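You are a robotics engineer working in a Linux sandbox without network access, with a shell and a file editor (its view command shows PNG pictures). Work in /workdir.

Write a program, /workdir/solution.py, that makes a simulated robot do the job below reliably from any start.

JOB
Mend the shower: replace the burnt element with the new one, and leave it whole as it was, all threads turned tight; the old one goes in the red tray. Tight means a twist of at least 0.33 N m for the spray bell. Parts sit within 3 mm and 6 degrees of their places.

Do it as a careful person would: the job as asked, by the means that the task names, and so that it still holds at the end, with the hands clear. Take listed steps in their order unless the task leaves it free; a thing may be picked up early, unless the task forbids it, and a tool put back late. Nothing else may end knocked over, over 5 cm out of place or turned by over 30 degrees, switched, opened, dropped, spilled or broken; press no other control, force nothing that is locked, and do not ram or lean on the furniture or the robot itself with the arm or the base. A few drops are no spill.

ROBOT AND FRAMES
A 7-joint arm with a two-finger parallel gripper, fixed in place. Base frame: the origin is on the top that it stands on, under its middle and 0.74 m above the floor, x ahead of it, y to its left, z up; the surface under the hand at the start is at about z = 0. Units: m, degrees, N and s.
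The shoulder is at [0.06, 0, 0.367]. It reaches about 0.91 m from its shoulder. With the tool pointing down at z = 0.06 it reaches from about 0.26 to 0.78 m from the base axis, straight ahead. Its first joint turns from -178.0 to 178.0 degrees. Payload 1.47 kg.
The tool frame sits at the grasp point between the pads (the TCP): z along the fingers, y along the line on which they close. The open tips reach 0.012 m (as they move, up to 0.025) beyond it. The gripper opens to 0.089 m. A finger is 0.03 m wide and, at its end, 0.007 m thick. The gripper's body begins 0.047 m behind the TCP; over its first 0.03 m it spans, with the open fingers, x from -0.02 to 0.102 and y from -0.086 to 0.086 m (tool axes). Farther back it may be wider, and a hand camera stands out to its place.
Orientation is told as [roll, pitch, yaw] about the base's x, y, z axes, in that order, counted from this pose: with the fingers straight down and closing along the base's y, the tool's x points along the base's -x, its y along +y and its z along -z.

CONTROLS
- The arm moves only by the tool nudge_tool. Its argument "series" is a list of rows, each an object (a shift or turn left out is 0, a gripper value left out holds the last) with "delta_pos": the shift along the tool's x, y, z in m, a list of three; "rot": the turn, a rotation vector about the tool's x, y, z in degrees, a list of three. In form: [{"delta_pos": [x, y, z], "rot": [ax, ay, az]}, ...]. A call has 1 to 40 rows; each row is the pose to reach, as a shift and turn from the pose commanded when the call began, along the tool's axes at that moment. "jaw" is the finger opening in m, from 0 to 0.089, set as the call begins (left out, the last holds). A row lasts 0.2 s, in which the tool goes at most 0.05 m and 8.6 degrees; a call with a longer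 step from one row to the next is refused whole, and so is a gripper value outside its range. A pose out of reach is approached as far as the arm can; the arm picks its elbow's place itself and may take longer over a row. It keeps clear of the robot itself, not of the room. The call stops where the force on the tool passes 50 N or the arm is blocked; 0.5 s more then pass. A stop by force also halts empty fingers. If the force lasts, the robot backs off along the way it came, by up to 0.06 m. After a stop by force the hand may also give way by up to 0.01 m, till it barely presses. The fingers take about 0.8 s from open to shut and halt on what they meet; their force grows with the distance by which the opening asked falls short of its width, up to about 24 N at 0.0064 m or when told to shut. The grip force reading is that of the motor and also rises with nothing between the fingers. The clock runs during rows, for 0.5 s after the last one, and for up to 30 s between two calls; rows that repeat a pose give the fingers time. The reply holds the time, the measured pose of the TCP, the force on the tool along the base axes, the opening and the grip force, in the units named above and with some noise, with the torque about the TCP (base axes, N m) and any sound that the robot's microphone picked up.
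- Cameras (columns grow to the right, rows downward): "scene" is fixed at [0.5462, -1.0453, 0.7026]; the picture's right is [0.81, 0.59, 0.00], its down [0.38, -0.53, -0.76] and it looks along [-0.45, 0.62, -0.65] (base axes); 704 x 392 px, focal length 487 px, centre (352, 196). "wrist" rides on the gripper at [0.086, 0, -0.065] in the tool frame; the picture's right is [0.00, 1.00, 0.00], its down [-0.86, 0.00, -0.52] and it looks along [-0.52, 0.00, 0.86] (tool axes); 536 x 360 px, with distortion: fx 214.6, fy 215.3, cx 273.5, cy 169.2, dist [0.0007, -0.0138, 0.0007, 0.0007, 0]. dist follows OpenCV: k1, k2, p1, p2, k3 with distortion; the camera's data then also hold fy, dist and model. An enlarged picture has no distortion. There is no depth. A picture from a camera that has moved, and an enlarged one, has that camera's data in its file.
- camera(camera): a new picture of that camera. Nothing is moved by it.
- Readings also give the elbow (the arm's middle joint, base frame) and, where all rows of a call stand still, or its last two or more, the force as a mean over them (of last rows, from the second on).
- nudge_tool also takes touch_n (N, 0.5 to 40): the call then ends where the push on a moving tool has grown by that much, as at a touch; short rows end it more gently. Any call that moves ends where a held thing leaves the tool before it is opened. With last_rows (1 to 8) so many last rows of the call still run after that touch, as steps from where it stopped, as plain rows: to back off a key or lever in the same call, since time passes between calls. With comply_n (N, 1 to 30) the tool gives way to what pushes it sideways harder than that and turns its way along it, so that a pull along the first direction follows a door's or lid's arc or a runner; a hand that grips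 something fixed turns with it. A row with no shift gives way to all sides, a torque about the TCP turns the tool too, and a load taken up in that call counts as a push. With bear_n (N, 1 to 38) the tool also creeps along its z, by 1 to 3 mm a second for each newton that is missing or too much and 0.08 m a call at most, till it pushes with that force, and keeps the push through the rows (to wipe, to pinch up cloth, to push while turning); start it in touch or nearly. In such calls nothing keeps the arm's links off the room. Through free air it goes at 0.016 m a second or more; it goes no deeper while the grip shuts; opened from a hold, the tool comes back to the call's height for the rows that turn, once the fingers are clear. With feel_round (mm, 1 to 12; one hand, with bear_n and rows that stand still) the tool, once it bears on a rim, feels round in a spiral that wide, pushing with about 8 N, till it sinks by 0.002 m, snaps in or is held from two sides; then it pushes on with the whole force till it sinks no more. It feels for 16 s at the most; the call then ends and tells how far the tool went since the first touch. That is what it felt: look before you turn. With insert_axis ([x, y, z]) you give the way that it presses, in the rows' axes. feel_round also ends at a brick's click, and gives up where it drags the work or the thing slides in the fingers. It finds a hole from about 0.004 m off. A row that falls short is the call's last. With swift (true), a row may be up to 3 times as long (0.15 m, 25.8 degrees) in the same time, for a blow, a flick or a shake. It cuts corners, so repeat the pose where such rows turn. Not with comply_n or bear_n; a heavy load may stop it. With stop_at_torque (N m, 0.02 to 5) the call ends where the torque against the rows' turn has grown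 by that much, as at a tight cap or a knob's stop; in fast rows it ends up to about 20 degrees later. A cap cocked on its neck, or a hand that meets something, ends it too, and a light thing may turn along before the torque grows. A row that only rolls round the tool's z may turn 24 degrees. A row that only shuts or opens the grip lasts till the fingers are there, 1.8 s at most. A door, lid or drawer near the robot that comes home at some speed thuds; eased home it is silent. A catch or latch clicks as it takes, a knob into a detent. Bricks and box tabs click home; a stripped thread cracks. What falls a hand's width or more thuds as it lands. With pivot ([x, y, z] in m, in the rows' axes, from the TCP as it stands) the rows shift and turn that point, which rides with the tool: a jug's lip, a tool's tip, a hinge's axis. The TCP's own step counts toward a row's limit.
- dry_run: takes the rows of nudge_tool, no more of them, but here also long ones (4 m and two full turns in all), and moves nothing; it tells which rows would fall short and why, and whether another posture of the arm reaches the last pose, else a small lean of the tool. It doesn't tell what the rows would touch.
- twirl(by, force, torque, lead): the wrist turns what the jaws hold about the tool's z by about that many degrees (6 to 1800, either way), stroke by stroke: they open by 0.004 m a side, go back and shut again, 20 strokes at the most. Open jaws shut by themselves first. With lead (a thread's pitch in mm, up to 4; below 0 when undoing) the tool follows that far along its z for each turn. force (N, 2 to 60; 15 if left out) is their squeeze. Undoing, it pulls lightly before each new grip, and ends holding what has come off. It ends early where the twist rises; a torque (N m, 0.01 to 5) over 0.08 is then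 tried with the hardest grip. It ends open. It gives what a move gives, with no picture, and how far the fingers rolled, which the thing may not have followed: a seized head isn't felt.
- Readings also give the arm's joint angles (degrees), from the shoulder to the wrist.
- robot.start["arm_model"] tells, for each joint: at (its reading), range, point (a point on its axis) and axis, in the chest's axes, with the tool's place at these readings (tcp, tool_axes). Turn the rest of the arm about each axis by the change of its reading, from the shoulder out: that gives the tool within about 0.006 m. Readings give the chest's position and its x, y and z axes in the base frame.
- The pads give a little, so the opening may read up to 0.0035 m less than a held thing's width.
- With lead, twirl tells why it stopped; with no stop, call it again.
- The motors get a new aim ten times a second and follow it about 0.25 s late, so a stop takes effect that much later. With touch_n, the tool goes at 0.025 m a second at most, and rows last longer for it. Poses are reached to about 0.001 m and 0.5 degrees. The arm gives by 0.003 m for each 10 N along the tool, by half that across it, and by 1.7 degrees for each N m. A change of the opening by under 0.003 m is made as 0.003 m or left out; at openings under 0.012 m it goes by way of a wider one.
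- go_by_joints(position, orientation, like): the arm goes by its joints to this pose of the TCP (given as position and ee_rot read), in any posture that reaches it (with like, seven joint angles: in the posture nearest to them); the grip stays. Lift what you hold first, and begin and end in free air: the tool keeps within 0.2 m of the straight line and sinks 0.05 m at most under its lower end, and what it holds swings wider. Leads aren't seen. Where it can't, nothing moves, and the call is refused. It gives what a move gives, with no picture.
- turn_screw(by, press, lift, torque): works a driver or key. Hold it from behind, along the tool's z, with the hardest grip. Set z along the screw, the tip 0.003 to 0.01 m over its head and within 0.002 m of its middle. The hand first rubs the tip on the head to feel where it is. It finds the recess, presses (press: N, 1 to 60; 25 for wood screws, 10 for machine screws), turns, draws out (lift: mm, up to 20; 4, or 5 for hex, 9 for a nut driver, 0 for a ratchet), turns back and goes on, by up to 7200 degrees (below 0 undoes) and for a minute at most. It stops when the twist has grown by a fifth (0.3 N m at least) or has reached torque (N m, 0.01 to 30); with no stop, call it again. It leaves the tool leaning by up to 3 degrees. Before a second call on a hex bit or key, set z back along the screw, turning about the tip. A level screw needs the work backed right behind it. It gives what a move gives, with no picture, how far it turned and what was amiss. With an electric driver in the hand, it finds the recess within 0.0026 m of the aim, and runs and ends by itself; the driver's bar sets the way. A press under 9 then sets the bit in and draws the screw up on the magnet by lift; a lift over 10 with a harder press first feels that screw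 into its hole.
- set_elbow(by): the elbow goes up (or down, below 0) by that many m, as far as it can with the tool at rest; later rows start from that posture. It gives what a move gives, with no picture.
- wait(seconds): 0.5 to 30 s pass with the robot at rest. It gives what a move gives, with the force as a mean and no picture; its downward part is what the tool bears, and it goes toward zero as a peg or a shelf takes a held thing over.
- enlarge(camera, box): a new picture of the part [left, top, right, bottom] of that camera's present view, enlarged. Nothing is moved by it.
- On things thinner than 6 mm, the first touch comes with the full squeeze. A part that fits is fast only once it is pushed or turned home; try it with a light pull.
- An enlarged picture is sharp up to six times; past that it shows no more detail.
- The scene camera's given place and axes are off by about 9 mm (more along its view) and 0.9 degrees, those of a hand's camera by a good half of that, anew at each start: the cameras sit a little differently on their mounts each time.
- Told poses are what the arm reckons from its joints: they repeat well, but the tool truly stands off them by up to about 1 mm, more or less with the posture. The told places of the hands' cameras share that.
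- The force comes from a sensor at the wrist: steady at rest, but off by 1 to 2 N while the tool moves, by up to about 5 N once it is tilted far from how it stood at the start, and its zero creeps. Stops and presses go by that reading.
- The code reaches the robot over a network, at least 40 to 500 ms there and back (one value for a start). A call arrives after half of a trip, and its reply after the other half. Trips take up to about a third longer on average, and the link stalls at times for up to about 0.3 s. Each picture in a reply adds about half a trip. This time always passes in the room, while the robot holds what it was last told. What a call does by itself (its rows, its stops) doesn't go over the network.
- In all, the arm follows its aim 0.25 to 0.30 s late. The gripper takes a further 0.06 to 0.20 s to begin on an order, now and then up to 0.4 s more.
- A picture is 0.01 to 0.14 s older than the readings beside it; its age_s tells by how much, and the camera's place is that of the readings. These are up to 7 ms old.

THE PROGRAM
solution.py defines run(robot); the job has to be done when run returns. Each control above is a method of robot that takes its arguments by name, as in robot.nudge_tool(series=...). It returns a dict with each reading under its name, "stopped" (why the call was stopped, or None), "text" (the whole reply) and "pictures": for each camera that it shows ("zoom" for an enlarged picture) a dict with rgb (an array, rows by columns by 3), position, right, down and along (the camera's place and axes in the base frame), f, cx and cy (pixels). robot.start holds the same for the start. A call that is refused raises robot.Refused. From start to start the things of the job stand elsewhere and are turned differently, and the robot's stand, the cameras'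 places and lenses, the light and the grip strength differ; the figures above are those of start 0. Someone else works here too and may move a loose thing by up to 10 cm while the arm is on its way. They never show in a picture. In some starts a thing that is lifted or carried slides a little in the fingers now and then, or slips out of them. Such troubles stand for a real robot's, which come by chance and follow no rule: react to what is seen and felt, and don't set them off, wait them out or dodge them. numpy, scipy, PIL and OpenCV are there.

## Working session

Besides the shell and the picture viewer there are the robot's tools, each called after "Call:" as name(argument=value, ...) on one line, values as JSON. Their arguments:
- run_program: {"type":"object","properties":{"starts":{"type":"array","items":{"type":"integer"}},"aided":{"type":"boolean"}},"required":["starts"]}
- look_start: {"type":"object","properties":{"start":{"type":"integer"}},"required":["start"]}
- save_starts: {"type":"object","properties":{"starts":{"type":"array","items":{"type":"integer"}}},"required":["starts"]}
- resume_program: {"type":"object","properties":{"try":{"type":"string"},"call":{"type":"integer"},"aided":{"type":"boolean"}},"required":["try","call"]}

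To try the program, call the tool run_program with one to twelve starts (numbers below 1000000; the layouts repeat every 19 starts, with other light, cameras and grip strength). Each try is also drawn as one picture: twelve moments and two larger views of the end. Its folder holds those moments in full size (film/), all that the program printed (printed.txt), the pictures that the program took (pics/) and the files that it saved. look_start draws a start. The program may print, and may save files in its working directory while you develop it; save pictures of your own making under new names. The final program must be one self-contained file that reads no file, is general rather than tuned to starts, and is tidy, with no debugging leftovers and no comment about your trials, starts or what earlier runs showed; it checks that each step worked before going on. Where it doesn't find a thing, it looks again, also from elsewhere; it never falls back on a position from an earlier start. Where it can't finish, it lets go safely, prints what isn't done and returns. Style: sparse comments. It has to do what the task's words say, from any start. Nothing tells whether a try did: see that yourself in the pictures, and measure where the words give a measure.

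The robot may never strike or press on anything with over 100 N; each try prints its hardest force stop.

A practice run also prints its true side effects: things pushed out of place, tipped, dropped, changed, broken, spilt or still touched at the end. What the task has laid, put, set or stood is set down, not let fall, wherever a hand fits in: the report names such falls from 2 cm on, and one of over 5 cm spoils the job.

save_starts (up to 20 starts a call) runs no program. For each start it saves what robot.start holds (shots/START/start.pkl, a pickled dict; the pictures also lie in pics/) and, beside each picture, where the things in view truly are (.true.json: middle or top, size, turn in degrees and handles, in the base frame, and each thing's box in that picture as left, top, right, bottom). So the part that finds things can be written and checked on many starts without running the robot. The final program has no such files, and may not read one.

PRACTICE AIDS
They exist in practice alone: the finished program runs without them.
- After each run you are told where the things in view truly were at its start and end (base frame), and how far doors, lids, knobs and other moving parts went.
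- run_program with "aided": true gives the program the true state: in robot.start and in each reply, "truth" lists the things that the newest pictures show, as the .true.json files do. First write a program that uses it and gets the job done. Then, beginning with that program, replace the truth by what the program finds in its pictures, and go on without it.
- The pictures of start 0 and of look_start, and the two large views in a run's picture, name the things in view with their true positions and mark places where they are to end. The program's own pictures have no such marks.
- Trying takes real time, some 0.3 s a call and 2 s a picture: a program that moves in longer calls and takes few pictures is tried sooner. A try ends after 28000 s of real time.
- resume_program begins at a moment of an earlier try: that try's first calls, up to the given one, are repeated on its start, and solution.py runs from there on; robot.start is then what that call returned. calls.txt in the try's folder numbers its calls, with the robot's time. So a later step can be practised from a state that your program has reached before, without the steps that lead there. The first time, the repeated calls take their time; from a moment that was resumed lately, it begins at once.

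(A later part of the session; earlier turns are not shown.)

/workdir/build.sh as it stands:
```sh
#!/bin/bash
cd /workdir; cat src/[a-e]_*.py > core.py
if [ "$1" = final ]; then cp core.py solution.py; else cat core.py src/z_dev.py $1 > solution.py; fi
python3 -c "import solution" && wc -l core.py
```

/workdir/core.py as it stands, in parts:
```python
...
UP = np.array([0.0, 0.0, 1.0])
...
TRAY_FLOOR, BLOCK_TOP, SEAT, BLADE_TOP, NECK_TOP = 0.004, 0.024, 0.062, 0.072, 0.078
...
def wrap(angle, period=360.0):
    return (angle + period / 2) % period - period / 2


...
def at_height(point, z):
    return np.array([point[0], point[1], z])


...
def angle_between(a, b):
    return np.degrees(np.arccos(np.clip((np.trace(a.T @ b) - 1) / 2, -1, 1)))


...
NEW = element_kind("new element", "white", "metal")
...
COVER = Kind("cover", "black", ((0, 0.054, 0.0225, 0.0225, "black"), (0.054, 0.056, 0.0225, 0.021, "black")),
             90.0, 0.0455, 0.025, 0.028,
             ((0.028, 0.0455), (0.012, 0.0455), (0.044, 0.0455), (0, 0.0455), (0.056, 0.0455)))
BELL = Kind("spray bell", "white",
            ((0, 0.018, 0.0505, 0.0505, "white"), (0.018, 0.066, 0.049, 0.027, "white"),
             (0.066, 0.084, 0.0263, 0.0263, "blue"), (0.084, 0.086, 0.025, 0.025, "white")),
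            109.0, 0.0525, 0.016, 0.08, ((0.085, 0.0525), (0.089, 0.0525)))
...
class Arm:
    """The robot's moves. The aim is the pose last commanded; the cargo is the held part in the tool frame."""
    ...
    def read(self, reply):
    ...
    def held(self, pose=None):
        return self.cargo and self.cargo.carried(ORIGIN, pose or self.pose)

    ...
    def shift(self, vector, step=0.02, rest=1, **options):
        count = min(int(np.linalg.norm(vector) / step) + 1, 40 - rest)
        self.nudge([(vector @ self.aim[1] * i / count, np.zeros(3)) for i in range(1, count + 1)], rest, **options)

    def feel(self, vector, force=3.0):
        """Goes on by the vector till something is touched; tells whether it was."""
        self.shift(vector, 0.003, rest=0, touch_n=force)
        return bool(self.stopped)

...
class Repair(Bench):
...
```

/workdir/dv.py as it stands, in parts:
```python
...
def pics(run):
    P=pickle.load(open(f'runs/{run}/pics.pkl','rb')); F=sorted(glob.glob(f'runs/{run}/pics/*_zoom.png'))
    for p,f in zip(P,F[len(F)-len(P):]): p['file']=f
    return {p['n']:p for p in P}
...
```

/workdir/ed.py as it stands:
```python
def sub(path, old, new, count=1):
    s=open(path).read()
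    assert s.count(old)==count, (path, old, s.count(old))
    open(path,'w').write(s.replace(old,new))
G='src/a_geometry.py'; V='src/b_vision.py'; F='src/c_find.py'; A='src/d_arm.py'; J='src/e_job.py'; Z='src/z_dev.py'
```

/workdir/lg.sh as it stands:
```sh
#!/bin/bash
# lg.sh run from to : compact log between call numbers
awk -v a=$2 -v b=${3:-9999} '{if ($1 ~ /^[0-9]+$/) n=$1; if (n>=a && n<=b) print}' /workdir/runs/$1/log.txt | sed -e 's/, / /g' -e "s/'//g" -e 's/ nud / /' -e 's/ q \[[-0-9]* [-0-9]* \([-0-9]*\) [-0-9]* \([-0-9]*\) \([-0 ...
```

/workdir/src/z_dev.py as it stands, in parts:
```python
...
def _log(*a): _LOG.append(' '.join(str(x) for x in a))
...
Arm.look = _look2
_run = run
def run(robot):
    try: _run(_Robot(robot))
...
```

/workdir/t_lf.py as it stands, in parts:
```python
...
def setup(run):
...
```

```bash
cd /workdir && W=260 ./lg.sh 025_start95 183 228 | sed -e 's/the commanded pose now lies.*//' -e 's/ q [-0-9,]* / /' | grep -E "^[0-9]+ [0-9]|slide|touch_top " | awk '$1<=192 || $1>=204 && $1<=208 || $1>=223 || /^<</'; cat > t_ax.py <<'EOF'
# lateral offset of the held element from the seat, by truth, and by picture
from t_cl import *
for d in sorted(sum([glob.glob('runs/'+a) for a in sys.argv[1:]],[])):
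    run=d[5:]; P=pics(run); sh,views,known,T,bh=setup(run); L=open(f'runs/{run}/log.txt').read()
    for m in re.finditer(r'(\d+) enlarge.*\n<< fit_slide <new element \[(.*?)\](.*\n){2,6}?.*touch_n.*\n.*touch_n.*\n(.*)',L):
        p=P[int(m[1])]; t=p['truth']['new element']; off=(np.array(t['centre'])-T['spray bell']['centre'])[:2]*1000
        print(run,'ROUND' if 'feel_round' in m[4] else '     ','tool xy off',np.round(np.r_[off,0]@p['pose'][1],1)[:2],'tilt',t['tilt'],'dyaw',wrap(t['yaw']-T['spray bell']['yaw'],90),'sh err',np.round(((sh-T['spray bell']['centre'])*[1,1,0])@p['pose'][1]*1000,1)[:2],'cargo',np.round(p['cargo'][1]*1000,1)[:2])
EOF
python3 t_ax.py '024*' '025*'
```

```text
<< fit_slide <new element [ 220.9 -483.7  129. ] t0 h-180>
184 363.2 2  [0.2208 -0.4842 0.1546] [-0.3 -0.3 135.3] F [-0.4 0.2 -0.3] T 0.0 o 0.0244 
185 365.6 8 {touch_n: 4} [0.2195 -0.4865 0.1338] [-0.3 -0.3 135.3] F [0.0 0.5 0.3] T 0.0 o 0.0244 
186 367.7 10 {touch_n: 4} [0.2196 -0.4877 0.121] [0.0 -0.2 135.2] F [-0.9 -1.1 0.4] T 0.01 o 0.0244 S 7: touch; 
187 385.8 3 {bear_n: 8 feel_round: 4} [0.2195 -0.4915 0.1115] [-1.4 -0.6 134.5] F [-1.04 0.06 7.58] T -0.09 o 0.0244  the tool went since the first touch: [0.0003 -0.0036 -0.0009]
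188 388.2 1 {jaw: 0.0424} [0.2195 -0.491 0.1121] [-1.4 -0.6 134.5] F [-0.22 0.44 0.61] T 0.0 o 0.0421 
189 389.7 4  [0.2116 -0.4979 0.1384] [-0.3 -0.6 134.1] F [0.0 0.5 0.3] T 0.01 o 0.0421 
>> touch_top new element
190 391.1 3  [0.2114 -0.4933 0.1485] [1.2 0.2 134.1] F [-0.1 0.0 0.5] T 0.01 o 0.0421 
191 392.6 1 {jaw: 0.0} [0.2114 -0.4934 0.1485] [1.2 0.2 134.1] F [-0.23 0.27 0.29] T 0.01 o 0.0 
192 394.7 8 {touch_n: 3.0} [0.2102 -0.4941 0.1369] [1.1 0.1 134.1] F [-0.6 0.7 1.3] T 0.01 o 0.0 S 7: touch; 
<< touch_top 0.0025
204 410.9 3  [0.2081 -0.4955 0.1358] [1.7 1.1 134.2] F [-2.7 6.04 37.25] T 0.07 o 0.0 
205 412.2 3  [0.2077 -0.4952 0.1355] [1.8 1.4 134.2] F [-1.71 5.79 39.87] T 0.06 o 0.0 
206 413.6 3  [0.2093 -0.4938 0.135] [1.8 1.4 134.2] F [-1.12 6.3 42.67] T 0.03 o 0.0  heard: snap
207 416.0 8  [0.2012 -0.4991 0.1435] [1.2 0.2 134.1] F [-0.3 0.2 -0.1] T 0.0 o 0.0 
>> touch_top new element 0.0040
208 417.6 4  [0.2117 -0.4938 0.1412] [1.1 0.1 135.3] F [-0.2 0.1 0.1] T 0.01 o 0.0 
<< touch_top 0.0011
<< fit_slide <cover [ 210.8 -494.3  164.8] t0 h-113>
224 444.7 18 {touch_n: 4} [0.2158 -0.492 0.138] [1.1 0.4 123.1] F [-0.1 -0.1 0.0] T 0.02 o 0.0452 
225 446.6 10 {touch_n: 4} [0.2157 -0.4924 0.1293] [1.1 0.4 123.1] F [-0.4 0.3 0.6] T 0.01 o 0.0452 S 6: touch; 
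226 454.4 3 {bear_n: 8 feel_round: 4} [0.219 -0.4887 0.1157] [0.6 0.5 123.1] F [-0.53 0.8 6.72] T 0.01 o 0.0447 S 3: it sank and bears again or is held from two sides the tool went since the first touch: [0.0033 0.0038 -0.0133]
227 455.5 1 {jaw: 0.06269999999999999} [0.219 -0.4888 0.1156] [0.6 0.5 123.1] F [-0.54 0.36 0.33] T 0.01 o 0.0619 
228 457.1 4  [0.2198 -0.4886 0.1458] [0.6 0.5 123.1] F [-0.1 0.3 0.4] T 0.01 o 0.0619 
>> touch_top cover 0.0140
024_start75       tool xy off [0. 0.] tilt 0 dyaw -1.0 sh err [0.1 0.6] cargo [0.3 0. ]
024_start79 ROUND tool xy off [ 2.1 -0.7] tilt 1 dyaw -1.0 sh err [0.4 1.3] cargo [-0.5 -0. ]
024_start83       tool xy off [0. 0.] tilt 1 dyaw 2.0 sh err [ 0.4 -0.5] cargo [-0.1 -0. ]
024_start84       tool xy off [0. 0.] tilt 0 dyaw -1.0 sh err [ 1.  -0.4] cargo [0.1 0. ]
024_start85       tool xy off [0. 0.] tilt 1 dyaw 2.0 sh err [-0.1 -0.4] cargo [ 0.1 -0. ]
024_start86       tool xy off [-1.4 -0. ] tilt 0 dyaw 7.0 sh err [-0.3  0.1] cargo [0. 0.]
024_start87       tool xy off [0. 0.] tilt 0 dyaw 2.0 sh err [0.6 0.4] cargo [ 0. -0.]
024_start89       tool xy off [-0.7 -0.7] tilt 0 dyaw -1.0 sh err [ 0.1 -0.2] cargo [ 0.2 -0. ]
024_start90       tool xy off [-1.4  0. ] tilt 0 dyaw 5.0 sh err [-0.4  0.4] cargo [-0.4 -0. ]
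024_start91       tool xy off [-0.7 -0.7] tilt 1 dyaw -1.0 sh err [ 0.4 -0.4] cargo [0.2 0. ]
024_start92 ROUND tool xy off [1. 0.] tilt 1 dyaw 1.0 sh err [ 0.  -0.2] cargo [-0.4 -0. ]
024_start93       tool xy off [ 0.7 -0.7] tilt 0 dyaw -1.0 sh err [ 0.7 -0.6] cargo [ 0.8 -0. ]
025_start100       tool xy off [-0.7  0.7] tilt 0 dyaw 1.0 sh err [0.9 0.1] cargo [-0.3 -0. ]
025_start101 ROUND tool xy off [0.7 0.7] tilt 0 dyaw -1.0 sh err [0.4 0.4] cargo [-0.5  0. ]
025_start102       tool xy off [0. 0.] tilt 0 dyaw 5.0 sh err [ 0.1 -0.3] cargo [-0.5 -0. ]
025_start103       tool xy off [0. 0.] tilt 0 dyaw 0.0 sh err [ 0.4 -0.5] cargo [-0.4 -0. ]
025_start105       tool xy off [0.7 0.7] tilt 0 dyaw -1.0 sh err [-0.4  0.1] cargo [-0.8  0. ]
025_start92       tool xy off [0. 0.] tilt 0 dyaw 2.0 sh err [ 0.  -0.4] cargo [-0.3  0. ]
025_start94       tool xy off [0.7 0.7] tilt 0 dyaw 2.0 sh err [0.3 0.3] cargo [-0.4 -0. ]
025_start95 ROUND tool xy off [ 0.7 -0.7] tilt 0 dyaw 1.0 sh err [0.2 0.5] cargo [0.6 0. ]
025_start95 ROUND tool xy off [-2.1 -5. ] tilt 0 dyaw 0.0 sh err [0.2 0.5] cargo [-0.1  0. ]
025_start96       tool xy off [-0.7  0.7] tilt 0 dyaw -2.0 sh err [-0.1  0.4] cargo [0.5 0. ]
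025_start97       tool xy off [0. 0.] tilt 0 dyaw 5.0 sh err [0.6 0.1] cargo [0.1 0. ]
025_start98       tool xy off [0. 0.] tilt 0 dyaw 0.0 sh err [0.1 0.4] cargo [ 0.3 -0. ]
025_start99       tool xy off [0.7 0.7] tilt 0 dyaw 0.0 sh err [0.6 0.6] cargo [-0.  0.]
```

```bash
cd /workdir && cat > hook_map.py <<'EOF'

_lower = Repair.lower
def _map(s, highest):
    arm = s.arm; kind = arm.cargo.kind
    top = {NEW: BLADE_TOP, COVER: 0.079, BELL: NECK_TOP + 0.004}[kind]
    ax = arm.aim[1]
    def go(off, z): arm.shift(at_height(s.shower, z) + ax @ np.r_[off, 0] - arm.held(arm.aim).foot, 0.01)
    if kind is NEW:
        ticks = np.arange(-2, 2.1, 0.5); offs = [(x, y) for x in ticks for y in ticks]; bottom = 0.067
    else:
        ticks = np.arange(-4, 4.1, 1.0); offs = [(x, 0) for x in ticks] + [(0, y) for y in ticks]; bottom = 0.0635 if kind is COVER else 0.0735
    out = []
    go((0, 0), top + 0.005)
    for o in offs:
        o = np.array(o) / 1000
        if kind is COVER: o = o * 0.75
        go(o, top + 0.003)
        t = arm.feel((bottom - arm.held(arm.aim).foot[2]) * UP, 4)
        out.append('%2.0f%s' % (arm.held().foot[2] * 1000, '*' if t else ' '))
        arm.shift((top + 0.003 - arm.held(arm.aim).foot[2]) * UP, 0.006)
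    go((0, 0), top + 0.005)
    print(kind.name); print('\n'.join(' '.join(out[i:i + 9]) for i in range(0, len(out), 9)))
    _lower(s, highest)
Repair.lower = _map
EOF
python3 - <<'EOF'
from ed import *
sub(Z,"_run = run\n","""_nudge = Arm.nudge
def _nudge2(s, *a, **k):
    _nudge(s, *a, **k)
    if np.linalg.norm(s.force) < 3: _log('~ aim %.1f %.1f' % (np.linalg.norm(s.position - s.aim[0]) * 1000, angle_between(s.axes, s.aim[1])))
Arm.nudge = _nudge2
_run = run
""")
EOF
sed -i "s/| sed -e 's\/, \/ \/g'/| grep -v '^~' | sed -e 's\/, \/ \/g'/" lg.sh; cat lg.sh; ./build.sh hook_map.py
```

```text
#!/bin/bash
# lg.sh run from to : compact log between call numbers
awk -v a=$2 -v b=${3:-9999} '{if ($1 ~ /^[0-9]+$/) n=$1; if (n>=a && n<=b) print}' /workdir/runs/$1/log.txt | grep -v '^~' | sed -e 's/, / /g' -e "s/'//g" -e 's/ nud / /' -e 's/ q \[[-0-9]* [-0-9]* \([-0-9]*\) [-0-9]* \([-0-9]*\) \([-0-9]*\) \([-0-9]*\)\]/ q \1,\2,\3,\4/' | cut -c1-${W:-190}
1535 core.py
```

Call:
run_program(starts=[95,79,92,86], aided=true)

```text
start 95: the program ran to its end; ended at 1139 s after 700 calls; force stops 0; side effects: none; picture: runs/026_start95/film.png
truly, at the start (base frame, m): new element middle [0.128, -0.567, 0.015], turned -64.0 degrees; spray bell middle [0.219, -0.488, 0.105], turned -45.0 degrees; scrap tray top [0.3, -0.647, 0.004], turned 48.0 degrees; shower leaflet middle [0.427, -0.304, 0.133], turned -38.0 degrees
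truly, at the end (base frame, m): spray bell middle [0.219, -0.488, 0.106], turned 87.0 degrees; burnt element middle [0.3, -0.648, 0.028], turned -45.0 degrees; scrap tray top [0.3, -0.647, 0.004], turned 48.0 degrees; red tray middle [0.3, -0.647, 0.011], turned 48.0 degrees; shower leaflet middle [0.427, -0.304, 0.133], turned -38.0 degrees
[220s c111] SETBACK in set_down the new element slipped out of the fingers <new element [  76.9 -580.3   44.7] t96 h-123>
new element
73* 73* 73* 73* 73* 73* 72* 72* 72*
72* 72* 72* 72* 72* 68  67  71* 67 
72* 67  67  71* 67  67  71* 71* 72*
71* 67  71* 67  68  67  71* 71* 72*
72* 67  67  67  67  67  67  71* 72*
72* 72* 67  67  67  67  67  71* 71*
72* 68  67  68  67  67  67  71* 72*
71* 70* 67  68  67  68  70* 71* 71*
71* 70* 70* 67  67  67  70* 70* 70*
cover
68* 64  63  63  63  64  67* 67* 68*
68* 64  63  63  63  63  63  67* 68*
spray bell
75  73  73  74  74  74  74  73  74 
76* 74  75* 76* 76* 78* 78* 82* 82*
[891s c570] SETBACK in lower the spray bell doesn't go down into its place 
spray bell
75  74  75  75  75  75  75  75  75 
75  75  74  74  75  75  75  75  75 
The shower is mended.

start 79: the program ran to its end; ended at 1416 s after 918 calls; force stops 0; side effects: none; picture: runs/026_start79/film.png
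truly, at the start (base frame, m): new element middle [0.4, -0.458, 0.015], turned -123.0 degrees; spray bell middle [0.29, -0.346, 0.105], turned -45.0 degrees; scrap tray top [0.468, -0.585, 0.004], turned -14.0 degrees; shower leaflet middle [0.413, -0.154, 0.133], turned -53.0 degrees
truly, at the end (base frame, m): spray bell middle [0.29, -0.346, 0.106], turned -166.0 degrees; burnt element middle [0.467, -0.588, 0.028], turned -45.0 degrees; scrap tray top [0.468, -0.585, 0.004], turned -14.0 degrees; shower leaflet middle [0.413, -0.154, 0.133], turned -53.0 degrees; red tray middle [0.468, -0.585, 0.011], turned -14.0 degrees
[204s c105] SETBACK in take the new element is no longer where it was seen 
new element
69* 68  68  67  67  67  67  71* 70*
70* 67  67  66  67  67  67  70* 71*
71* 71* 66  67  67  67  70* 72* 72*
72* 71* 71* 68  71* 66  71* 71* 72*
72* 71* 71* 71* 68  67  71* 71* 72*
72* 72* 70* 70* 67  67  70* 72* 72*
72* 70* 67  67  68  67  67  72* 72*
71* 71* 68  67  67  70* 70* 71* 72*
68* 69  70* 70* 67  67  70* 70* 72*
cover
64  63  63  63  67* 68* 69* 68* 74*
69* 69* 68* 64  64  63  64  67* 68*
spray bell
75* 75  73  73  74  73  74  74  73 
76* 76* 74  74* 74* 75* 76* 81* 80*
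[1022s c695] SETBACK in tighten the spray bell doesn't get tight 
spray bell
75* 74  74  74  74  74  74  74  74 
77* 75  74* 75* 75* 75* 76* 81* 81*
[1154s c775] SETBACK in lower the spray bell doesn't go down into its place 
[1199s c796] SETBACK in carry_over the spray bell slipped out of the fingers <spray bell [ 156.  -477.2  169.7] t0 h-109>
spray bell
74  73  74  74  73  74  74  74  74 
74  74  74  74* 74* 74* 76* 76* 79*
The shower is mended.

start 92: the program ran to its end; ended at 1094 s after 674 calls; force stops 0; side effects: none; picture: runs/026_start92/film.png
truly, at the start (base frame, m): new element middle [0.657, -0.197, 0.015], turned 107.0 degrees; spray bell middle [0.5, -0.24, 0.105], turned 0.0 degrees; scrap tray top [0.821, -0.168, 0.004], turned -24.0 degrees; shower leaflet middle [0.571, 0.021, 0.133], turned -2.0 degrees
truly, at the end (base frame, m): spray bell middle [0.5, -0.24, 0.106], turned -3.0 degrees; burnt element middle [0.83, -0.167, 0.028], turned 4.0 degrees; scrap tray top [0.821, -0.168, 0.004], turned -24.0 degrees; shower leaflet middle [0.571, 0.021, 0.133], turned -2.0 degrees; red tray middle [0.821, -0.168, 0.011], turned -24.0 degrees
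new element
72* 72* 72* 72* 72* 72* 72* 72* 72*
72* 72* 72* 72* 72* 72* 72* 72* 72*
72* 72* 72* 72* 72* 71* 71* 71* 69*
72* 71* 71* 68* 69  68  68  68  68 
71* 71* 71* 70* 67  67  67  68  70*
71* 71* 71* 66  67  67  67  67  70*
71* 71* 70* 69* 70* 67  67  70* 67 
71* 71* 70* 67  67  67  67  67  70*
71* 71* 71* 70* 69* 67  67  69* 70*
cover
75* 75* 69* 68* 65  65  64  64  64 
69* 68* 63  63  63  63  64  63  68*
[783s c501] SETBACK in carry_over the spray bell slipped out of the fingers <spray bell [ 452.2 -382.9  181.9] t0 h102>
[838s c533] SETBACK in take the spray bell slipped out of the fingers <spray bell [ 349.2 -385.    70.7] t109 h-132>
[839s c534] SETBACK in free_hand the arm didn't get where it was sent: stopped in row 3: the held thing left the tool; the commanded pose is now the measured one 
spray bell
73  73  73  73  73  73  73  73  74 
78* 77* 75  74  74  73* 74* 75* 79*
The shower is mended.

start 86: the program ran to its end; ended at 1365 s after 772 calls; force stops 0; side effects: none; picture: runs/026_start86/film.png
truly, at the start (base frame, m): new element middle [0.526, 0.347, 0.015], turned 17.0 degrees; spray bell middle [0.573, 0.276, 0.105], turned -135.0 degrees; scrap tray top [0.401, 0.106, 0.004], turned 164.0 degrees
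truly, at the end (base frame, m): spray bell middle [0.573, 0.276, 0.106], turned -174.0 degrees; burnt element middle [0.403, 0.106, 0.028], turned -135.0 degrees; scrap tray top [0.401, 0.106, 0.004], turned 164.0 degrees; shower leaflet middle [0.704, 0.048, 0.133], turned -143.0 degrees; red tray middle [0.401, 0.106, 0.011], turned 164.0 degrees
new element
68  67  66  66  67  66  67  72* 73*
67  67  67  67  71* 71* 72* 71* 73*
72* 67  71* 68  67  67  71* 66  73*
67  71* 67  67  66  71* 71* 70* 72*
67  71* 68  67  68  68  71* 73* 72*
73* 67  71* 67  67  71* 71* 71* 71*
71* 71* 70* 70* 67  68  71* 72* 72*
72* 70* 67  67  68  70* 70* 71* 72*
67  69* 67  67  67  66  71* 69* 72*
cover
76* 78* 77* 78* 72* 72* 71* 71* 71*
78* 78* 78* 77* 77* 71* 71* 70* 71*
spray bell
74* 75  75* 75* 76* 77* 78* 78* 77*
80* 78* 79* 80* 80* 80* 81* 82* 82*
[958s c565] SETBACK in lower the spray bell doesn't go down into its place 
spray bell
75* 75* 76* 77* 78* 78* 79* 79* 79*
83* 79* 80* 81* 82* 82* 83* 84* 84*
[1102s c644] SETBACK in lower the spray bell doesn't go down into its place 
spray bell
78* 78* 78* 78* 78* 78* 77* 77* 77*
77* 77* 77* 77* 77* 77* 77* 77* 77*
The shower is mended.
```

```bash
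cd /workdir && ls && ls runs | tail -20 && cat build.sh && cat src/d_arm.py
```

```text
base.py
build.sh
cal.py
cal2.py
cal3.py
cases.pkl
ce.pkl
core.py
dv.py
ed.py
exp.py
fixes.pkl
geo.py
geo2.py
geo3.py
hook_drop.py
hook_map.py
hook_misc.py
hook_survey.py
lg.sh
mont.py
old
pics
runs
samples.pkl
shots
show.sh
solution.py
src
st.py
start0
stats.py
t_a.py
t_ax.py
t_cb.py
t_cb2.py
t_ce.py
t_cl.py
t_cs.py
t_cw.py
t_dims.py
t_elbow.py
t_elbow2.py
t_elbow3.py
t_find.py
t_head.py
t_leaf.py
t_leaf2.py
t_lf.py
t_lf2.py
t_mg.py
t_moved.py
t_scene.py
t_sh.py
t_sh2.py
t_slide.py
t_small.py
t_sv.py
t_tabs.py
t_tones.py
v
vis.py
024_start90
024_start91
024_start92
024_start93
025_start100
025_start101
025_start102
025_start103
025_start105
025_start92
025_start94
025_start95
025_start96
025_start97
025_start98
025_start99
026_start79
026_start86
026_start92
026_start95
#!/bin/bash
cd /workdir; cat src/[a-e]_*.py > core.py
if [ "$1" = final ]; then cp core.py solution.py; else cat core.py src/z_dev.py $1 > solution.py; fi
python3 -c "import solution" && wc -l core.py
# ---------------------------------------------------------------- the arm

EYE = np.array([0.086, 0.0, -0.065])
EYE_AXES = np.array([[0, 1, 0], [-1, 0, 0], [0, 0, 1.0]]) @ turned([0, 1, 0], 31.15)
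ORIGIN = np.zeros(3), np.eye(3)
DOWN = np.diag([-1.0, 1.0, -1.0])


@functools.cache
def hand_points(opening):
    """Points on the hand in the tool frame, and the margin that each is to keep."""
    fingers = np.vstack([piece.skin(0.008) for piece in finger_pieces(*ORIGIN, opening)])
    body = np.vstack([piece.skin(0.018) for piece in (
        palm_piece(*ORIGIN),
        Box(*ORIGIN, [(0.04, 0.103), (-0.025, 0.025), (-0.1, -0.05)]),
        Box(*ORIGIN, [(-0.04, 0.04), (-0.04, 0.04), (-0.27, -0.15)]))])
    return np.vstack([fingers, body]), np.r_[np.zeros(len(fingers)), np.full(len(body), 0.005)]


def wrist_place(position, axes, towards=SHOULDER):
    flange = position - HAND_LENGTH * axes[:, 2]
    inward = towards - flange
    inward -= axes[:, 2] * (inward @ axes[:, 2])
    return flange + 0.076 * inward / np.linalg.norm(inward)


def elbow_place(wrist):
    """The highest place that the elbow can take."""
    span = np.linalg.norm(wrist - SHOULDER)
    ahead = (wrist - SHOULDER) / span
    above = UP - ahead * ahead[2]
    along = min((span ** 2 + UPPER_ARM ** 2 - FOREARM ** 2) / (2 * span), UPPER_ARM)
    return SHOULDER + ahead * along + above / np.linalg.norm(above) * np.sqrt(UPPER_ARM ** 2 - along ** 2)


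def in_reach(position, axes):
    """Whether the arm takes the pose without being overstretched or cramped."""
    span = np.linalg.norm(wrist_place(position, axes) - SHOULDER)
    room = apart(position - HAND_LENGTH * axes[:, 2], SHOULDER) - 0.16 * np.hypot(*axes[:2, 2])
    return 0.22 < span < WRIST_REACH and min(room, apart(position, SHOULDER)) > 0.24


def drawn_in(position, axes):
    """The pose itself, or the nearest one that doesn't overstretch the arm."""
    stretch = wrist_place(position, axes) - SHOULDER
    return position - stretch * max(1 - (WRIST_REACH - 0.001) / np.linalg.norm(stretch), 0), axes


def forearm(position, axes):
    """Points from the wrist joint to the elbow."""
    wrist = wrist_place(position, axes, elbow_place(wrist_place(position, axes)))
    return np.linspace(wrist, elbow_place(wrist), 8)


def distance_to(pieces, points):
    return np.min([piece.distance(points) for piece in pieces], 0)


def least_gap(pose, opening, obstacles, part=None):
    """The gap between the obstacles and the arm with the part that it holds; -1 if the hand is on the table."""
    points, margins = hand_points(round(opening, 3))
    points = pose[0] + points @ pose[1].T
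    if points[:, 2].min() < 0.002:
        return -1.0
    cargo = [piece.outline()[::2] - SLIDE * UP for piece in part.pieces] if part else []
    gaps = distance_to(obstacles + STAND, np.vstack([points, *cargo]))
    gaps[:len(margins)] -= margins
    return float(min(gaps.min(), distance_to(obstacles, forearm(*pose)).min() - 0.065))


def clearance(pose, opening, obstacles):
    return least_gap(pose, opening, obstacles) if in_reach(*pose) else -1.0


def path(start, end, step=0.035, turn=8.0, spin=None):
    """Poses along a line, as straight as the reach allows, on which the wrist stays within its range."""
    (lean0, heading0), (lean1, _) = lean_and_heading(start[1]), lean_and_heading(end[1])
    spin0 = spin_of(*start) if spin is None else spin
    swing = wrap(outward(end[0]) - outward(start[0])) + spin_of(*end) - spin0
    way, tilt = end[0] - start[0], lean1 - lean0
    count = int(max(np.linalg.norm(way) / step, np.hypot(swing, np.linalg.norm(tilt)) / turn)) + 1
    return [drawn_in(start[0] + way * t, turned(lean0 + tilt * t, 1) @ tool_axes(heading0 + swing * t))
            for t in np.arange(1, count + 1) / count]


class Arm:
    """The robot's moves. The aim is the pose last commanded; the cargo is the held part in the tool frame."""

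    def __init__(self, robot):
        self.robot = robot
        self.cargo = None
        self.fix = np.zeros(6)
        self.table = None
        self.clicked = False
        self.lens = robot.start["pictures"]["wrist"]
        self.read(robot.start)
        self.aim = self.pose

    def read(self, reply):
        self.position = np.array(reply["position"], float)
        self.axes = Rotation.from_euler("xyz", reply["ee_rot"], degrees=True).as_matrix() @ DOWN
        self.force = np.array(reply.get("mean force", reply["wrist_force"]), float)
        self.twist = reply["torque"][2]
        self.opening = reply["opening"]
        self.joints, self.elbow = reply["joint angles"], reply["elbow"]
        self.stopped = reply["stopped"]
        self.text = reply["text"]
        self.clicked |= "snap" in self.text

    def call(self, control, **arguments):
        try:
            self.read(control(**arguments))
        except self.robot.Refused as refusal:
            raise Setback(f"a move was refused: {refusal}") from None

    @property
    def pose(self):
        return self.position, self.axes

    @property
    def heading(self):
        return lean_and_heading(self.aim[1])[1]

    @property
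    def spin(self):
        return wrap(spin_of(*self.aim) + self.joints[6]) - self.joints[6]

    def held(self, pose=None):
        return self.cargo and self.cargo.carried(ORIGIN, pose or self.pose)

    def hold(self, part):
        self.cargo = part.carried(self.pose, ORIGIN)

    def nudge(self, steps, rest=1, **options):
        """Runs (shift, turn) rows; raises if the arm is stopped unasked or loses what it holds."""
        rows = [{"delta_pos": list(map(float, shift)), "rot": list(map(float, turn))} for shift, turn in steps]
        self.call(self.robot.nudge_tool, series=rows + rows[-1:] * rest, **options)
        (start, axes), (shift, turn) = self.aim, steps[-1]
        way, short = axes @ shift, "out of reach" in self.text
        if "on the row's line" in self.text:
            self.aim = start + way * ((self.position - start) @ way) / (way @ way), axes
        elif self.stopped or short or "bear_n" in options:
            self.aim = self.pose
        else:
            self.aim = start + way, axes @ turned(turn, 1)
        if self.cargo and (self.opening < 0.012 or "left the tool" in self.text):
            part, self.cargo = self.held(), None
            raise Slipped(part)
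        if short or self.stopped and not options:
            raise Setback(f"the arm didn't get where it was sent: {self.stopped or 'out of reach'}")

    def follow(self, poses):
        for first in range(0, len(poses), 30):
            start, axes = self.aim
            self.nudge([((position - start) @ axes, Rotation.from_matrix(axes.T @ turn).as_rotvec(degrees=True))
                        for position, turn in poses[first:first + 30]])

    def move(self, pose):
        self.follow(path(self.aim, pose, spin=self.spin))

    def rise_to(self, z):
        if self.aim[0][2] < z:
            self.move((at_height(self.aim[0], z), self.aim[1]))

    def shift(self, vector, step=0.02, rest=1, **options):
        count = min(int(np.linalg.norm(vector) / step) + 1, 40 - rest)
        self.nudge([(vector @ self.aim[1] * i / count, np.zeros(3)) for i in range(1, count + 1)], rest, **options)

    def feel(self, vector, force=3.0):
        """Goes on by the vector till something is touched; tells whether it was."""
        self.shift(vector, 0.003, rest=0, touch_n=force)
        return bool(self.stopped)

    def roll(self, angle, per_row=20.0, lead=0.0, **options):
        """Turns clockwise as seen from above, sinking by the lead with each turn."""
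        count = int(abs(angle) / per_row) + 1
        self.nudge([(UP * lead * a / 360, UP * a) for a in np.arange(1, count + 1) * angle / count], **options)

    def unwind(self):
        """Brings an arm that has flipped over back to its usual posture, high above everything."""
        if self.joints[5] > -30 and abs(self.joints[2]) < 95:
            return
        with contextlib.suppress(Setback):
            self.rise_to(0.36)
        if self.position[2] > 0.25:
            heading = outward(self.position)
            place = at_height(SHOULDER + 0.45 * direction(heading), 0.42)
            angles = Rotation.from_matrix(tool_axes(heading) @ DOWN).as_euler("xyz", degrees=True)
            self.call(self.robot.go_by_joints, position=place.tolist(), orientation=angles.tolist(),
                      like=[heading, 0, 0, 110, 0, 70, 0])
            self.aim = self.pose

    def raise_elbow(self):
        """The elbow drifts sideways with the hand's turns; this keeps it over the things on the table."""
        sag = forearm(*self.aim)[-1, 2] - self.elbow[2]
        if sag > (0.015 if self.aim[1][2, 2] < -0.98 else 0.08):
            self.call(self.robot.set_elbow, by=float(sag))

    def jaw(self, opening):
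        self.cargo = None
        if abs(opening - self.opening) > 0.002:
            self.shift(np.zeros(3), rest=0, jaw=float(np.clip(opening, 0, OPEN)))

    def grip(self, part, width):
        self.jaw(0)
        if abs(self.opening - width) > 0.004:
            self.jaw(max(width, self.opening) + 0.02)
            raise Setback(f"the fingers didn't close on the {part.kind.name}")
        across = self.axes[:, 1]
        self.hold(Part(part.kind, part.centre - across * ((part.centre - self.position) @ across), part.axis))

    def view(self, picture):
        axes = np.array([picture[name] for name in ("right", "down", "along")], float)
        hand = finger_pieces(*self.pose, self.opening) + [palm_piece(*self.pose)]
        return View(picture, self.position + EYE @ EYE_AXES.T @ axes, axes, hand).corrected(self.fix)

    def look(self, point=None, size=None):
        """The wrist camera's whole view, or the part round a point that is size metres high."""
        whole = np.array(self.lens["rgb"].shape[1::-1])
        low, high = np.zeros(2), whole
        if point is not None:
            eye = View(self.lens, self.position + self.axes @ EYE, EYE_AXES @ self.axes.T).corrected(self.fix)
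            half = np.minimum(size / 2 * eye.scale(point) * whole / whole[1], whole / 2)
            middle = np.clip(eye.project(point), half, whole - half)
            low, high = middle - half, middle + half
        reply = self.robot.enlarge(camera="wrist", box=[int(round(x)) for x in (*low, *high)])
        view = self.view(reply["pictures"]["zoom"])
        return view if self.table is None else view.judge(self.table)


def scene_view(picture):
    view = View(picture, picture["position"], [picture[name] for name in ("right", "down", "along")])
    return view.judge(view.table_colour(view.within_reach()))
```

```bash
cd /workdir && cat src/e_job.py | sed -n 1,330p
```

```text
# ---------------------------------------------------------------- grasps

@dataclass
class Grasp:
    pose: tuple
    width: float
    cost: float
    opening: float = 0.0
    then: tuple = None

    def __post_init__(self):
        self.opening = self.opening or min(self.width + 0.02, OPEN)

    def backed(self, distance):
        return self.pose[0] - distance * self.pose[1][:, 2], self.pose[1]

    def near(self, other):
        return apart(self.pose[0], other.pose[0]) < 0.008 and angle_between(self.pose[1], other.pose[1]) < 6


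def pinch(tips, axes, width):
    """The pose that puts the middle between the fingertips at a point."""
    return tips - tip_reach(width) * axes[:, 2], axes


def leaning(point, heading, lean):
    """Fingers down, but swung away from the robot by lean to reach farther."""
    return turned(direction(outward(point) - 90), lean) @ tool_axes(heading)


def top_grasp(part, heading, opening=0.0):
    kind = part.kind
    return Grasp(pinch(part.top - kind.grip_depth * UP, tool_axes(heading), kind.width), kind.width, 0.0, opening)


def standing_grasps(part):
    return [top_grasp(part, outward(part.centre) + spin) for spin in range(-120, 121, 30)]


def loose_grasps(part):
    """Ways to take a part as it lies or stands, to put it down the same way up."""
    kind, heading = part.kind, heading_of(part.axis)
    if 30 < part.tilt < 150:
        ways = [(part.foot + part.axis * height, heading + turn, width, 0.15 * rank)
                for rank, (height, width) in enumerate(kind.holds) for turn in (0, 180)]
        if kind is not BELL:
            ways += [(part.centre + direction(heading + 90) * shift, heading + turn, kind.length, 0.7 + 40 * abs(shift))
                     for shift in (-0.006, 0, 0.006) for turn in (90, 270)]
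    else:
        point = part.centre + (kind.length / 2 - kind.grip_depth + 0.011) * UP
        width = kind.width if part.tilt < 30 else 2 * kind.radius
        ways = [(point, outward(point) + spin, width, 0.0) for spin in range(-150, 151, 30)]
    for (point, camera, width, cost), pitch, roll, gap in itertools.product(
            ways, (0, -15, 15, -30, 30), (0, -10, 10), (0.02, 0.009)):
        axes = tool_axes(camera, pitch, roll)
        lowest = 0.0035 + 0.015 * abs(axes[2, 0]) + (width + gap + 0.014) / 2 * abs(axes[2, 1])
        depth = min(0.011, (point[2] - lowest) / -axes[2, 2])
        if depth > 0.002 and width + gap < OPEN:
            yield Grasp(pinch(point + depth * axes[:, 2], axes, width), width,
                        cost + abs(pitch) / 30 + abs(roll) / 10 + 30 * (0.02 - gap), width + gap)


def turning_grasps(part):
    """Slanting grasps from which a turn of the wrist stands a lying part up, or lays an upturned one down."""
    kind = part.kind
    lying = part.tilt < 150
    turn = part.tilt if lying else 180 - kind.lying_tilt
    pitch = turn / 2 + 7
    for heading in [heading_of(part.axis) + 180] if lying else outward(part.centre) + np.arange(-90, 91, 45):
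        axes = tool_axes(heading, pitch)
        tips = part.foot + part.axis * kind.waist
        tips = tips + axes[:, 2] * np.clip((tips[2] - 0.0155) / -axes[2, 2], -0.02, 0.008 * lying)
        start = pinch(tips, axes, kind.width)
        end = pinch(tips, tool_axes(heading, pitch - turn), kind.width)
        moved = part.carried(start, end)
        landed = Part.resting(kind, moved.centre, moved.tilt, heading_of(moved.axis))
        if abs(spin_of(*start)) < 112:
            yield Grasp(start, kind.width, 0.0, then=(end[0] + landed.centre - moved.centre, end[1]))


# ---------------------------------------------------------------- the workbench

class Bench:
    """What stands where, and the moves that any part needs."""

    MAP = np.stack(np.meshgrid(*[np.arange(-1, 1, 0.01)] * 2, [0.0]), -1)[:, :, 0]

    def __init__(self, robot):
        self.arm = Arm(robot)
        self.shower, self.tray = None, None
        self.fixed, self.parts = [], {}
        self.bare = np.zeros(self.MAP.shape[:2], bool)
        self.closeup = None
        self.side = 0

    def known(self, *without):
        things = [thing for thing in (self.tray, *self.parts.values()) if thing and thing not in without]
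        return self.fixed + [piece for thing in things for piece in thing.pieces]

    def evidence(self, view, *without):
        """The view less the known things; block and tray stay in, since parts may lie on them."""
        pieces = [piece for piece in self.known(*without) if piece.tone not in ("tan", "red")]
        return Evidence(view, pieces + STAND + (self.arm.held().pieces if self.arm.cargo else []))

    def floor_at(self, place):
        floors = {"tan": BLOCK_TOP, "red": TRAY_FLOOR}
        return next((floors[piece.tone] for piece in self.known()
                     if piece.tone in floors and piece.distance(at_height(place, 0.011)) < -0.004), 0.0)

    def on_shower(self, part):
        return apart(part.centre, self.shower) < 0.04

    def note(self, seen, evidence):
        """Takes a part's new pose as known. The cover's outline doesn't tell its ends apart."""
        if seen.kind is COVER:
            seen = right_way_up(seen if seen.axis @ self.parts[COVER].axis > 0 else seen.flipped(), evidence)
        self.parts[seen.kind] = seen
        return seen

    def note_bare_table(self, view):
        u, v = np.moveaxis(view.project(self.MAP).astype(np.float32), -1, 0)
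        table = np.float32((view.tones["table"] > 0) & self.evidence(view).open)
        self.bare |= (cv2.remap(table, u, v, cv2.INTER_LINEAR) > 0.9) & (view.depth(self.MAP) > 0.05)

    def note_moved_parts(self, view):
        for kind, part in list(self.parts.items()):
            evidence = self.evidence(view, part)
            if not self.on_shower(part) and evidence.match(part.seen_from(view), kind.tone) < 0.2:
                moved = [seen for seen, match in spot_parts(kind, evidence, part.centre, 0.14) if match > 0.6]
                if moved:
                    self.note(moved[0], evidence)

    def spots(self, radius, cost):
        """Places on the bare table with room round them, the cheapest first."""
        bare = cv2.morphologyEx(np.uint8(self.bare), cv2.MORPH_CLOSE, np.ones((3, 3)))
        room = cv2.distanceTransform(bare, cv2.DIST_L2, 5)[::2, ::2].ravel() * 0.01
        places = self.MAP[::2, ::2].reshape(-1, 3)
        reach = np.hypot(*(places - SHOULDER)[:, :2].T)
        room = np.minimum(room, distance_to(self.known() + STAND, places + 0.01 * UP)) - radius
        usable = (room > 0.035) & (reach > 0.33) & (reach < 0.66)
        crowding = 3 * np.maximum(0.075 - room, 0) + 2 * np.maximum(np.abs(reach - 0.51) - 0.06, 0)
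        return places[usable][np.argsort([cost(place) for place in places[usable]] + crowding[usable])]

    def travel(self, pose):
        """Up, across at the lowest clear height, and down."""
        arm, obstacles = self.arm, self.known()
        if not arm.cargo:
            arm.unwind()
        lowest = max(arm.aim[0][2], pose[0][2])
        for height in np.arange(lowest, max(lowest, 0.42) + 0.005, 0.01):
            above = at_height(arm.aim[0], height), arm.aim[1]
            across = path(above, (at_height(pose[0], height), pose[1]), 0.03, spin=arm.spin)
            if all(least_gap(p, arm.opening, obstacles, arm.held(p)) > 0.012 for p in across):
                break
        rise = path(arm.aim, above) if height > arm.aim[0][2] + 0.002 else []
        sink = path(across[-1], pose, 0.025) if height > pose[0][2] + 0.0001 else []
        arm.follow(rise + across + sink)
        arm.raise_elbow()

    def hover(self, point, distance):
        """Goes where the wrist camera has an open view of a point; tells whether there is such a place."""
        options = []
        for spin, lean, extra in itertools.product(range(-135, 136, 45), (0, 15, 30, 45), (0, 0.06, 0.18)):
            axes = leaning(point, outward(point) + spin, lean)
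            pose = point - (distance + extra) * axes[:, 2], axes
            if clearance(pose, OPEN, self.known()) > 0.015:
                sight = distance_to(self.fixed + STAND, np.linspace(point, pose[0] + axes @ EYE, 12)[1:]).min()
                options.append((lean / 40 + 6 * extra + abs(spin - self.arm.spin) / 400 + abs(spin - self.side) / 300
                                - 40 * min(sight, 0.04), pose))
        if options:
            self.travel(min(options, key=lambda option: option[0])[1])
            self.arm.jaw(OPEN)
        return bool(options)

    def lookouts(self, place):
        """Wide views of a place, then of the table round it."""
        ring = [at_height(place, 0) + 0.2 * direction(outward(place) + a) for a in (0, 120, 240)]
        for point, distance in [(place, 0.13), (place, 0.28)] + [(point, 0.28) for point in ring]:
            if self.hover(point, distance):
                view = self.arm.look()
                self.note_moved_parts(view)
                self.note_bare_table(view)
                yield view

    def inspect(self, part):
        """The part's pose from a close-up, or None if it isn't there."""
        kind, believed = part.kind, self.parts.get(part.kind)
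        self.closeup = self.evidence(self.arm.look(part.centre, 2.2 * max(kind.length, 2 * kind.radius)), believed)
        seen, match = fit_part(kind, self.closeup, part.centre, self.floor_at(part.centre))
        expected = believed and apart(seen.centre, believed.centre) < 0.008 and abs(seen.axis @ believed.axis) > 0.9
        return self.note(seen, self.closeup) if match > (0.3 if expected else 0.5) else None

    def find(self, kind):
        near = self.parts[kind].centre if kind in self.parts else self.shower
        for view in self.lookouts(at_height(near, kind.length / 2)):
            for guess, _ in spot_parts(kind, self.evidence(view, self.parts.get(kind)), near)[:3]:
                if part := self.inspect(guess):
                    return part
        # The looks don't cover the top of the shower, so the next try feels there first.
        self.parts[kind] = Part.resting(kind, self.shower, floor=SEAT)
        raise Setback(f"the {kind.name} isn't found")

    def find_tray(self):
        for view in self.lookouts(self.tray.centre if self.tray else self.shower):
            tray, match = spot_tray(self.evidence(view))
            if match > 0.4:
                self.tray = tray
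                return
        raise Setback("the red tray isn't found")

    def choose(self, part, grasps, least):
        """The best of the grasps that keep the least gap from other things, or None."""
        obstacles, best = self.known(self.parts.get(part.kind)), (np.inf, None)
        for grasp in sorted(grasps, key=lambda g: g.cost):
            spin = spin_of(*grasp.pose)
            cost = grasp.cost + abs(spin - self.side) / 450 + abs(spin - self.arm.spin) / 600
            if cost >= best[0] or abs(spin) > 152:
                continue
            poses = [grasp.pose, grasp.backed(0.025), grasp.backed(0.05)]
            if grasp.then:
                poses += path(*[(p + 0.05 * UP, axes) for p, axes in (grasp.pose, grasp.then)], turn=25) + [grasp.then]
            gap = min(clearance(grasp.pose, grasp.width, obstacles),
                      *(clearance(pose, grasp.opening, obstacles) for pose in poses))
            cost += 150 * max(0.008 - gap, 0)
            if gap > least and cost < best[0] and clearance(grasp.pose, grasp.width + 0.005, part.pieces) > 0.001:
                best = cost, grasp
        return best[1]

    def close_on(self, part, grasp):
        """From the pose before a grasp: in, shut and check."""
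        arm = self.arm
        arm.jaw(grasp.opening)
        near = grasp.backed(part.kind.grip_depth + 0.008)
        arm.move(near)
        if arm.feel(grasp.pose[0] - arm.position, 6):
            raise Setback(f"the fingers met something at the {part.kind.name}")
        arm.grip(part, grasp.width)
        del self.parts[part.kind]

    def take(self, part, grasps, least=0.002):
        """Picks a loose part up, after a last look from just before it."""
        for _ in range(3):
            planned = self.choose(part, grasps(part), least)
            if planned is None:
                raise Setback(f"the hand can't get at the {part.kind.name}")
            self.travel(planned.backed(0.05))
            earlier, part = part, self.inspect(part)
            if part is None or abs(part.tilt - earlier.tilt) > 30:
                raise Setback(f"the {earlier.kind.name} is no longer where it was seen")
            if grasp := self.choose(part, filter(planned.near, grasps(part)), least / 2):
                self.close_on(part, grasp)
                self.arm.shift(0.03 * UP, 0.012)
                return grasp
        raise Setback(f"the {part.kind.name} keeps moving")

    def let_go(self, back=0.05):
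        arm = self.arm
        if arm.cargo:
            self.parts[arm.cargo.kind] = arm.held()
        arm.jaw(arm.opening + 0.018)
        arm.shift(-back * arm.aim[1][:, 2], 0.012)

    def set_down(self, pose):
        """Lowers the held part at a pose of the hand till it rests, lets go and sees how it stands."""
        arm, part = self.arm, self.arm.held(pose)
        self.travel((at_height(pose[0], max(arm.aim[0][2], pose[0][2] + 0.025)), pose[1]))
        touched = arm.feel(pose[0] - arm.aim[0] - 0.012 * UP)
        if not touched or arm.position[2] > pose[0][2] + 0.035:
            self.bare &= np.linalg.norm(self.MAP - at_height(part.centre, 0), axis=-1) > 0.03
            raise Setback(f"the place for the {part.kind.name} isn't as it was seen")
        self.let_go()
        return self.inspect(part) or self.find(part.kind)

    def pose_at(self, place, turn=0.0, lean=0.0):
        """The pose of the hand that rests the held part at a place, or None if the wrist can't turn so."""
        axes = turned(direction(outward(place) - 90), lean) @ turned(UP, turn) @ self.arm.aim[1]
        part = self.arm.held((np.zeros(3), axes))
        rested = Part.resting(part.kind, place, part.tilt, heading_of(part.axis), self.floor_at(place))
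        pose = rested.centre - part.centre, axes
        return pose if abs(spin_of(*pose)) < 150 else None

    def park(self):
        """Sets the held part down on a free spot, out of the way of the others and unturned if that can be."""
        kind = self.arm.cargo.kind

        def cost(place):
            crowding = sum(max(0.11 + kind.radius - apart(place, other.centre), 0) for other in self.parts.values())
            return apart(place, self.shower) + 3 * crowding

        for turn, place in itertools.product((0, 60, -60, 120, -120), self.spots(kind.radius, cost)[:60]):
            pose = self.pose_at(place, turn)
            if pose and clearance(pose, OPEN, self.known()) > 0.015:
                return self.set_down(pose)
        raise Setback(f"there is no room for the {kind.name}")

    def lay_out(self):
        """Lays the held part where there is room to stand it up."""
        start = self.arm.held()

        def cost(place):
            return apart(place, start.centre) + apart(place, self.shower) + 2 * abs(apart(place, SHOULDER) - 0.5)

        for place, spin in itertools.product(self.spots(start.kind.radius, cost)[:120], (90, -90, 105, -105, 60, -60)):
            pose = self.pose_at(place, outward(place) + spin + 180 - heading_of(start.axis))
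            if pose and clearance(pose, OPEN, self.known()) > 0.01:
                part = self.arm.held(pose)
                if self.choose(part, turning_grasps(part), 0.025):
                    return self.set_down(pose)
        raise Setback(f"there is no room to turn the {start.kind.name}")

    def upright(self, kind, grasps):
        """Finds a loose part and, if need be, brings it to stand where one of the grasps is possible."""
        for _ in range(6):
            part = self.find(kind)
            if part.tilt < 30:
                with contextlib.suppress(Unseen):
                    if self.choose(part, grasps(part), 0.003):
                        return part
                self.take(part, loose_grasps)
                self.park()
            elif self.choose(part, turning_grasps(part), 0.015):
                landing = self.take(part, turning_grasps, 0.01).then
                self.arm.shift(0.02 * UP)
                self.arm.move((landing[0] + 0.04 * UP, landing[1]))
                self.set_down(landing)
            else:
                self.take(part, loose_grasps)
                self.lay_out()
        raise Setback(f"the {kind.name} won't stand")
```

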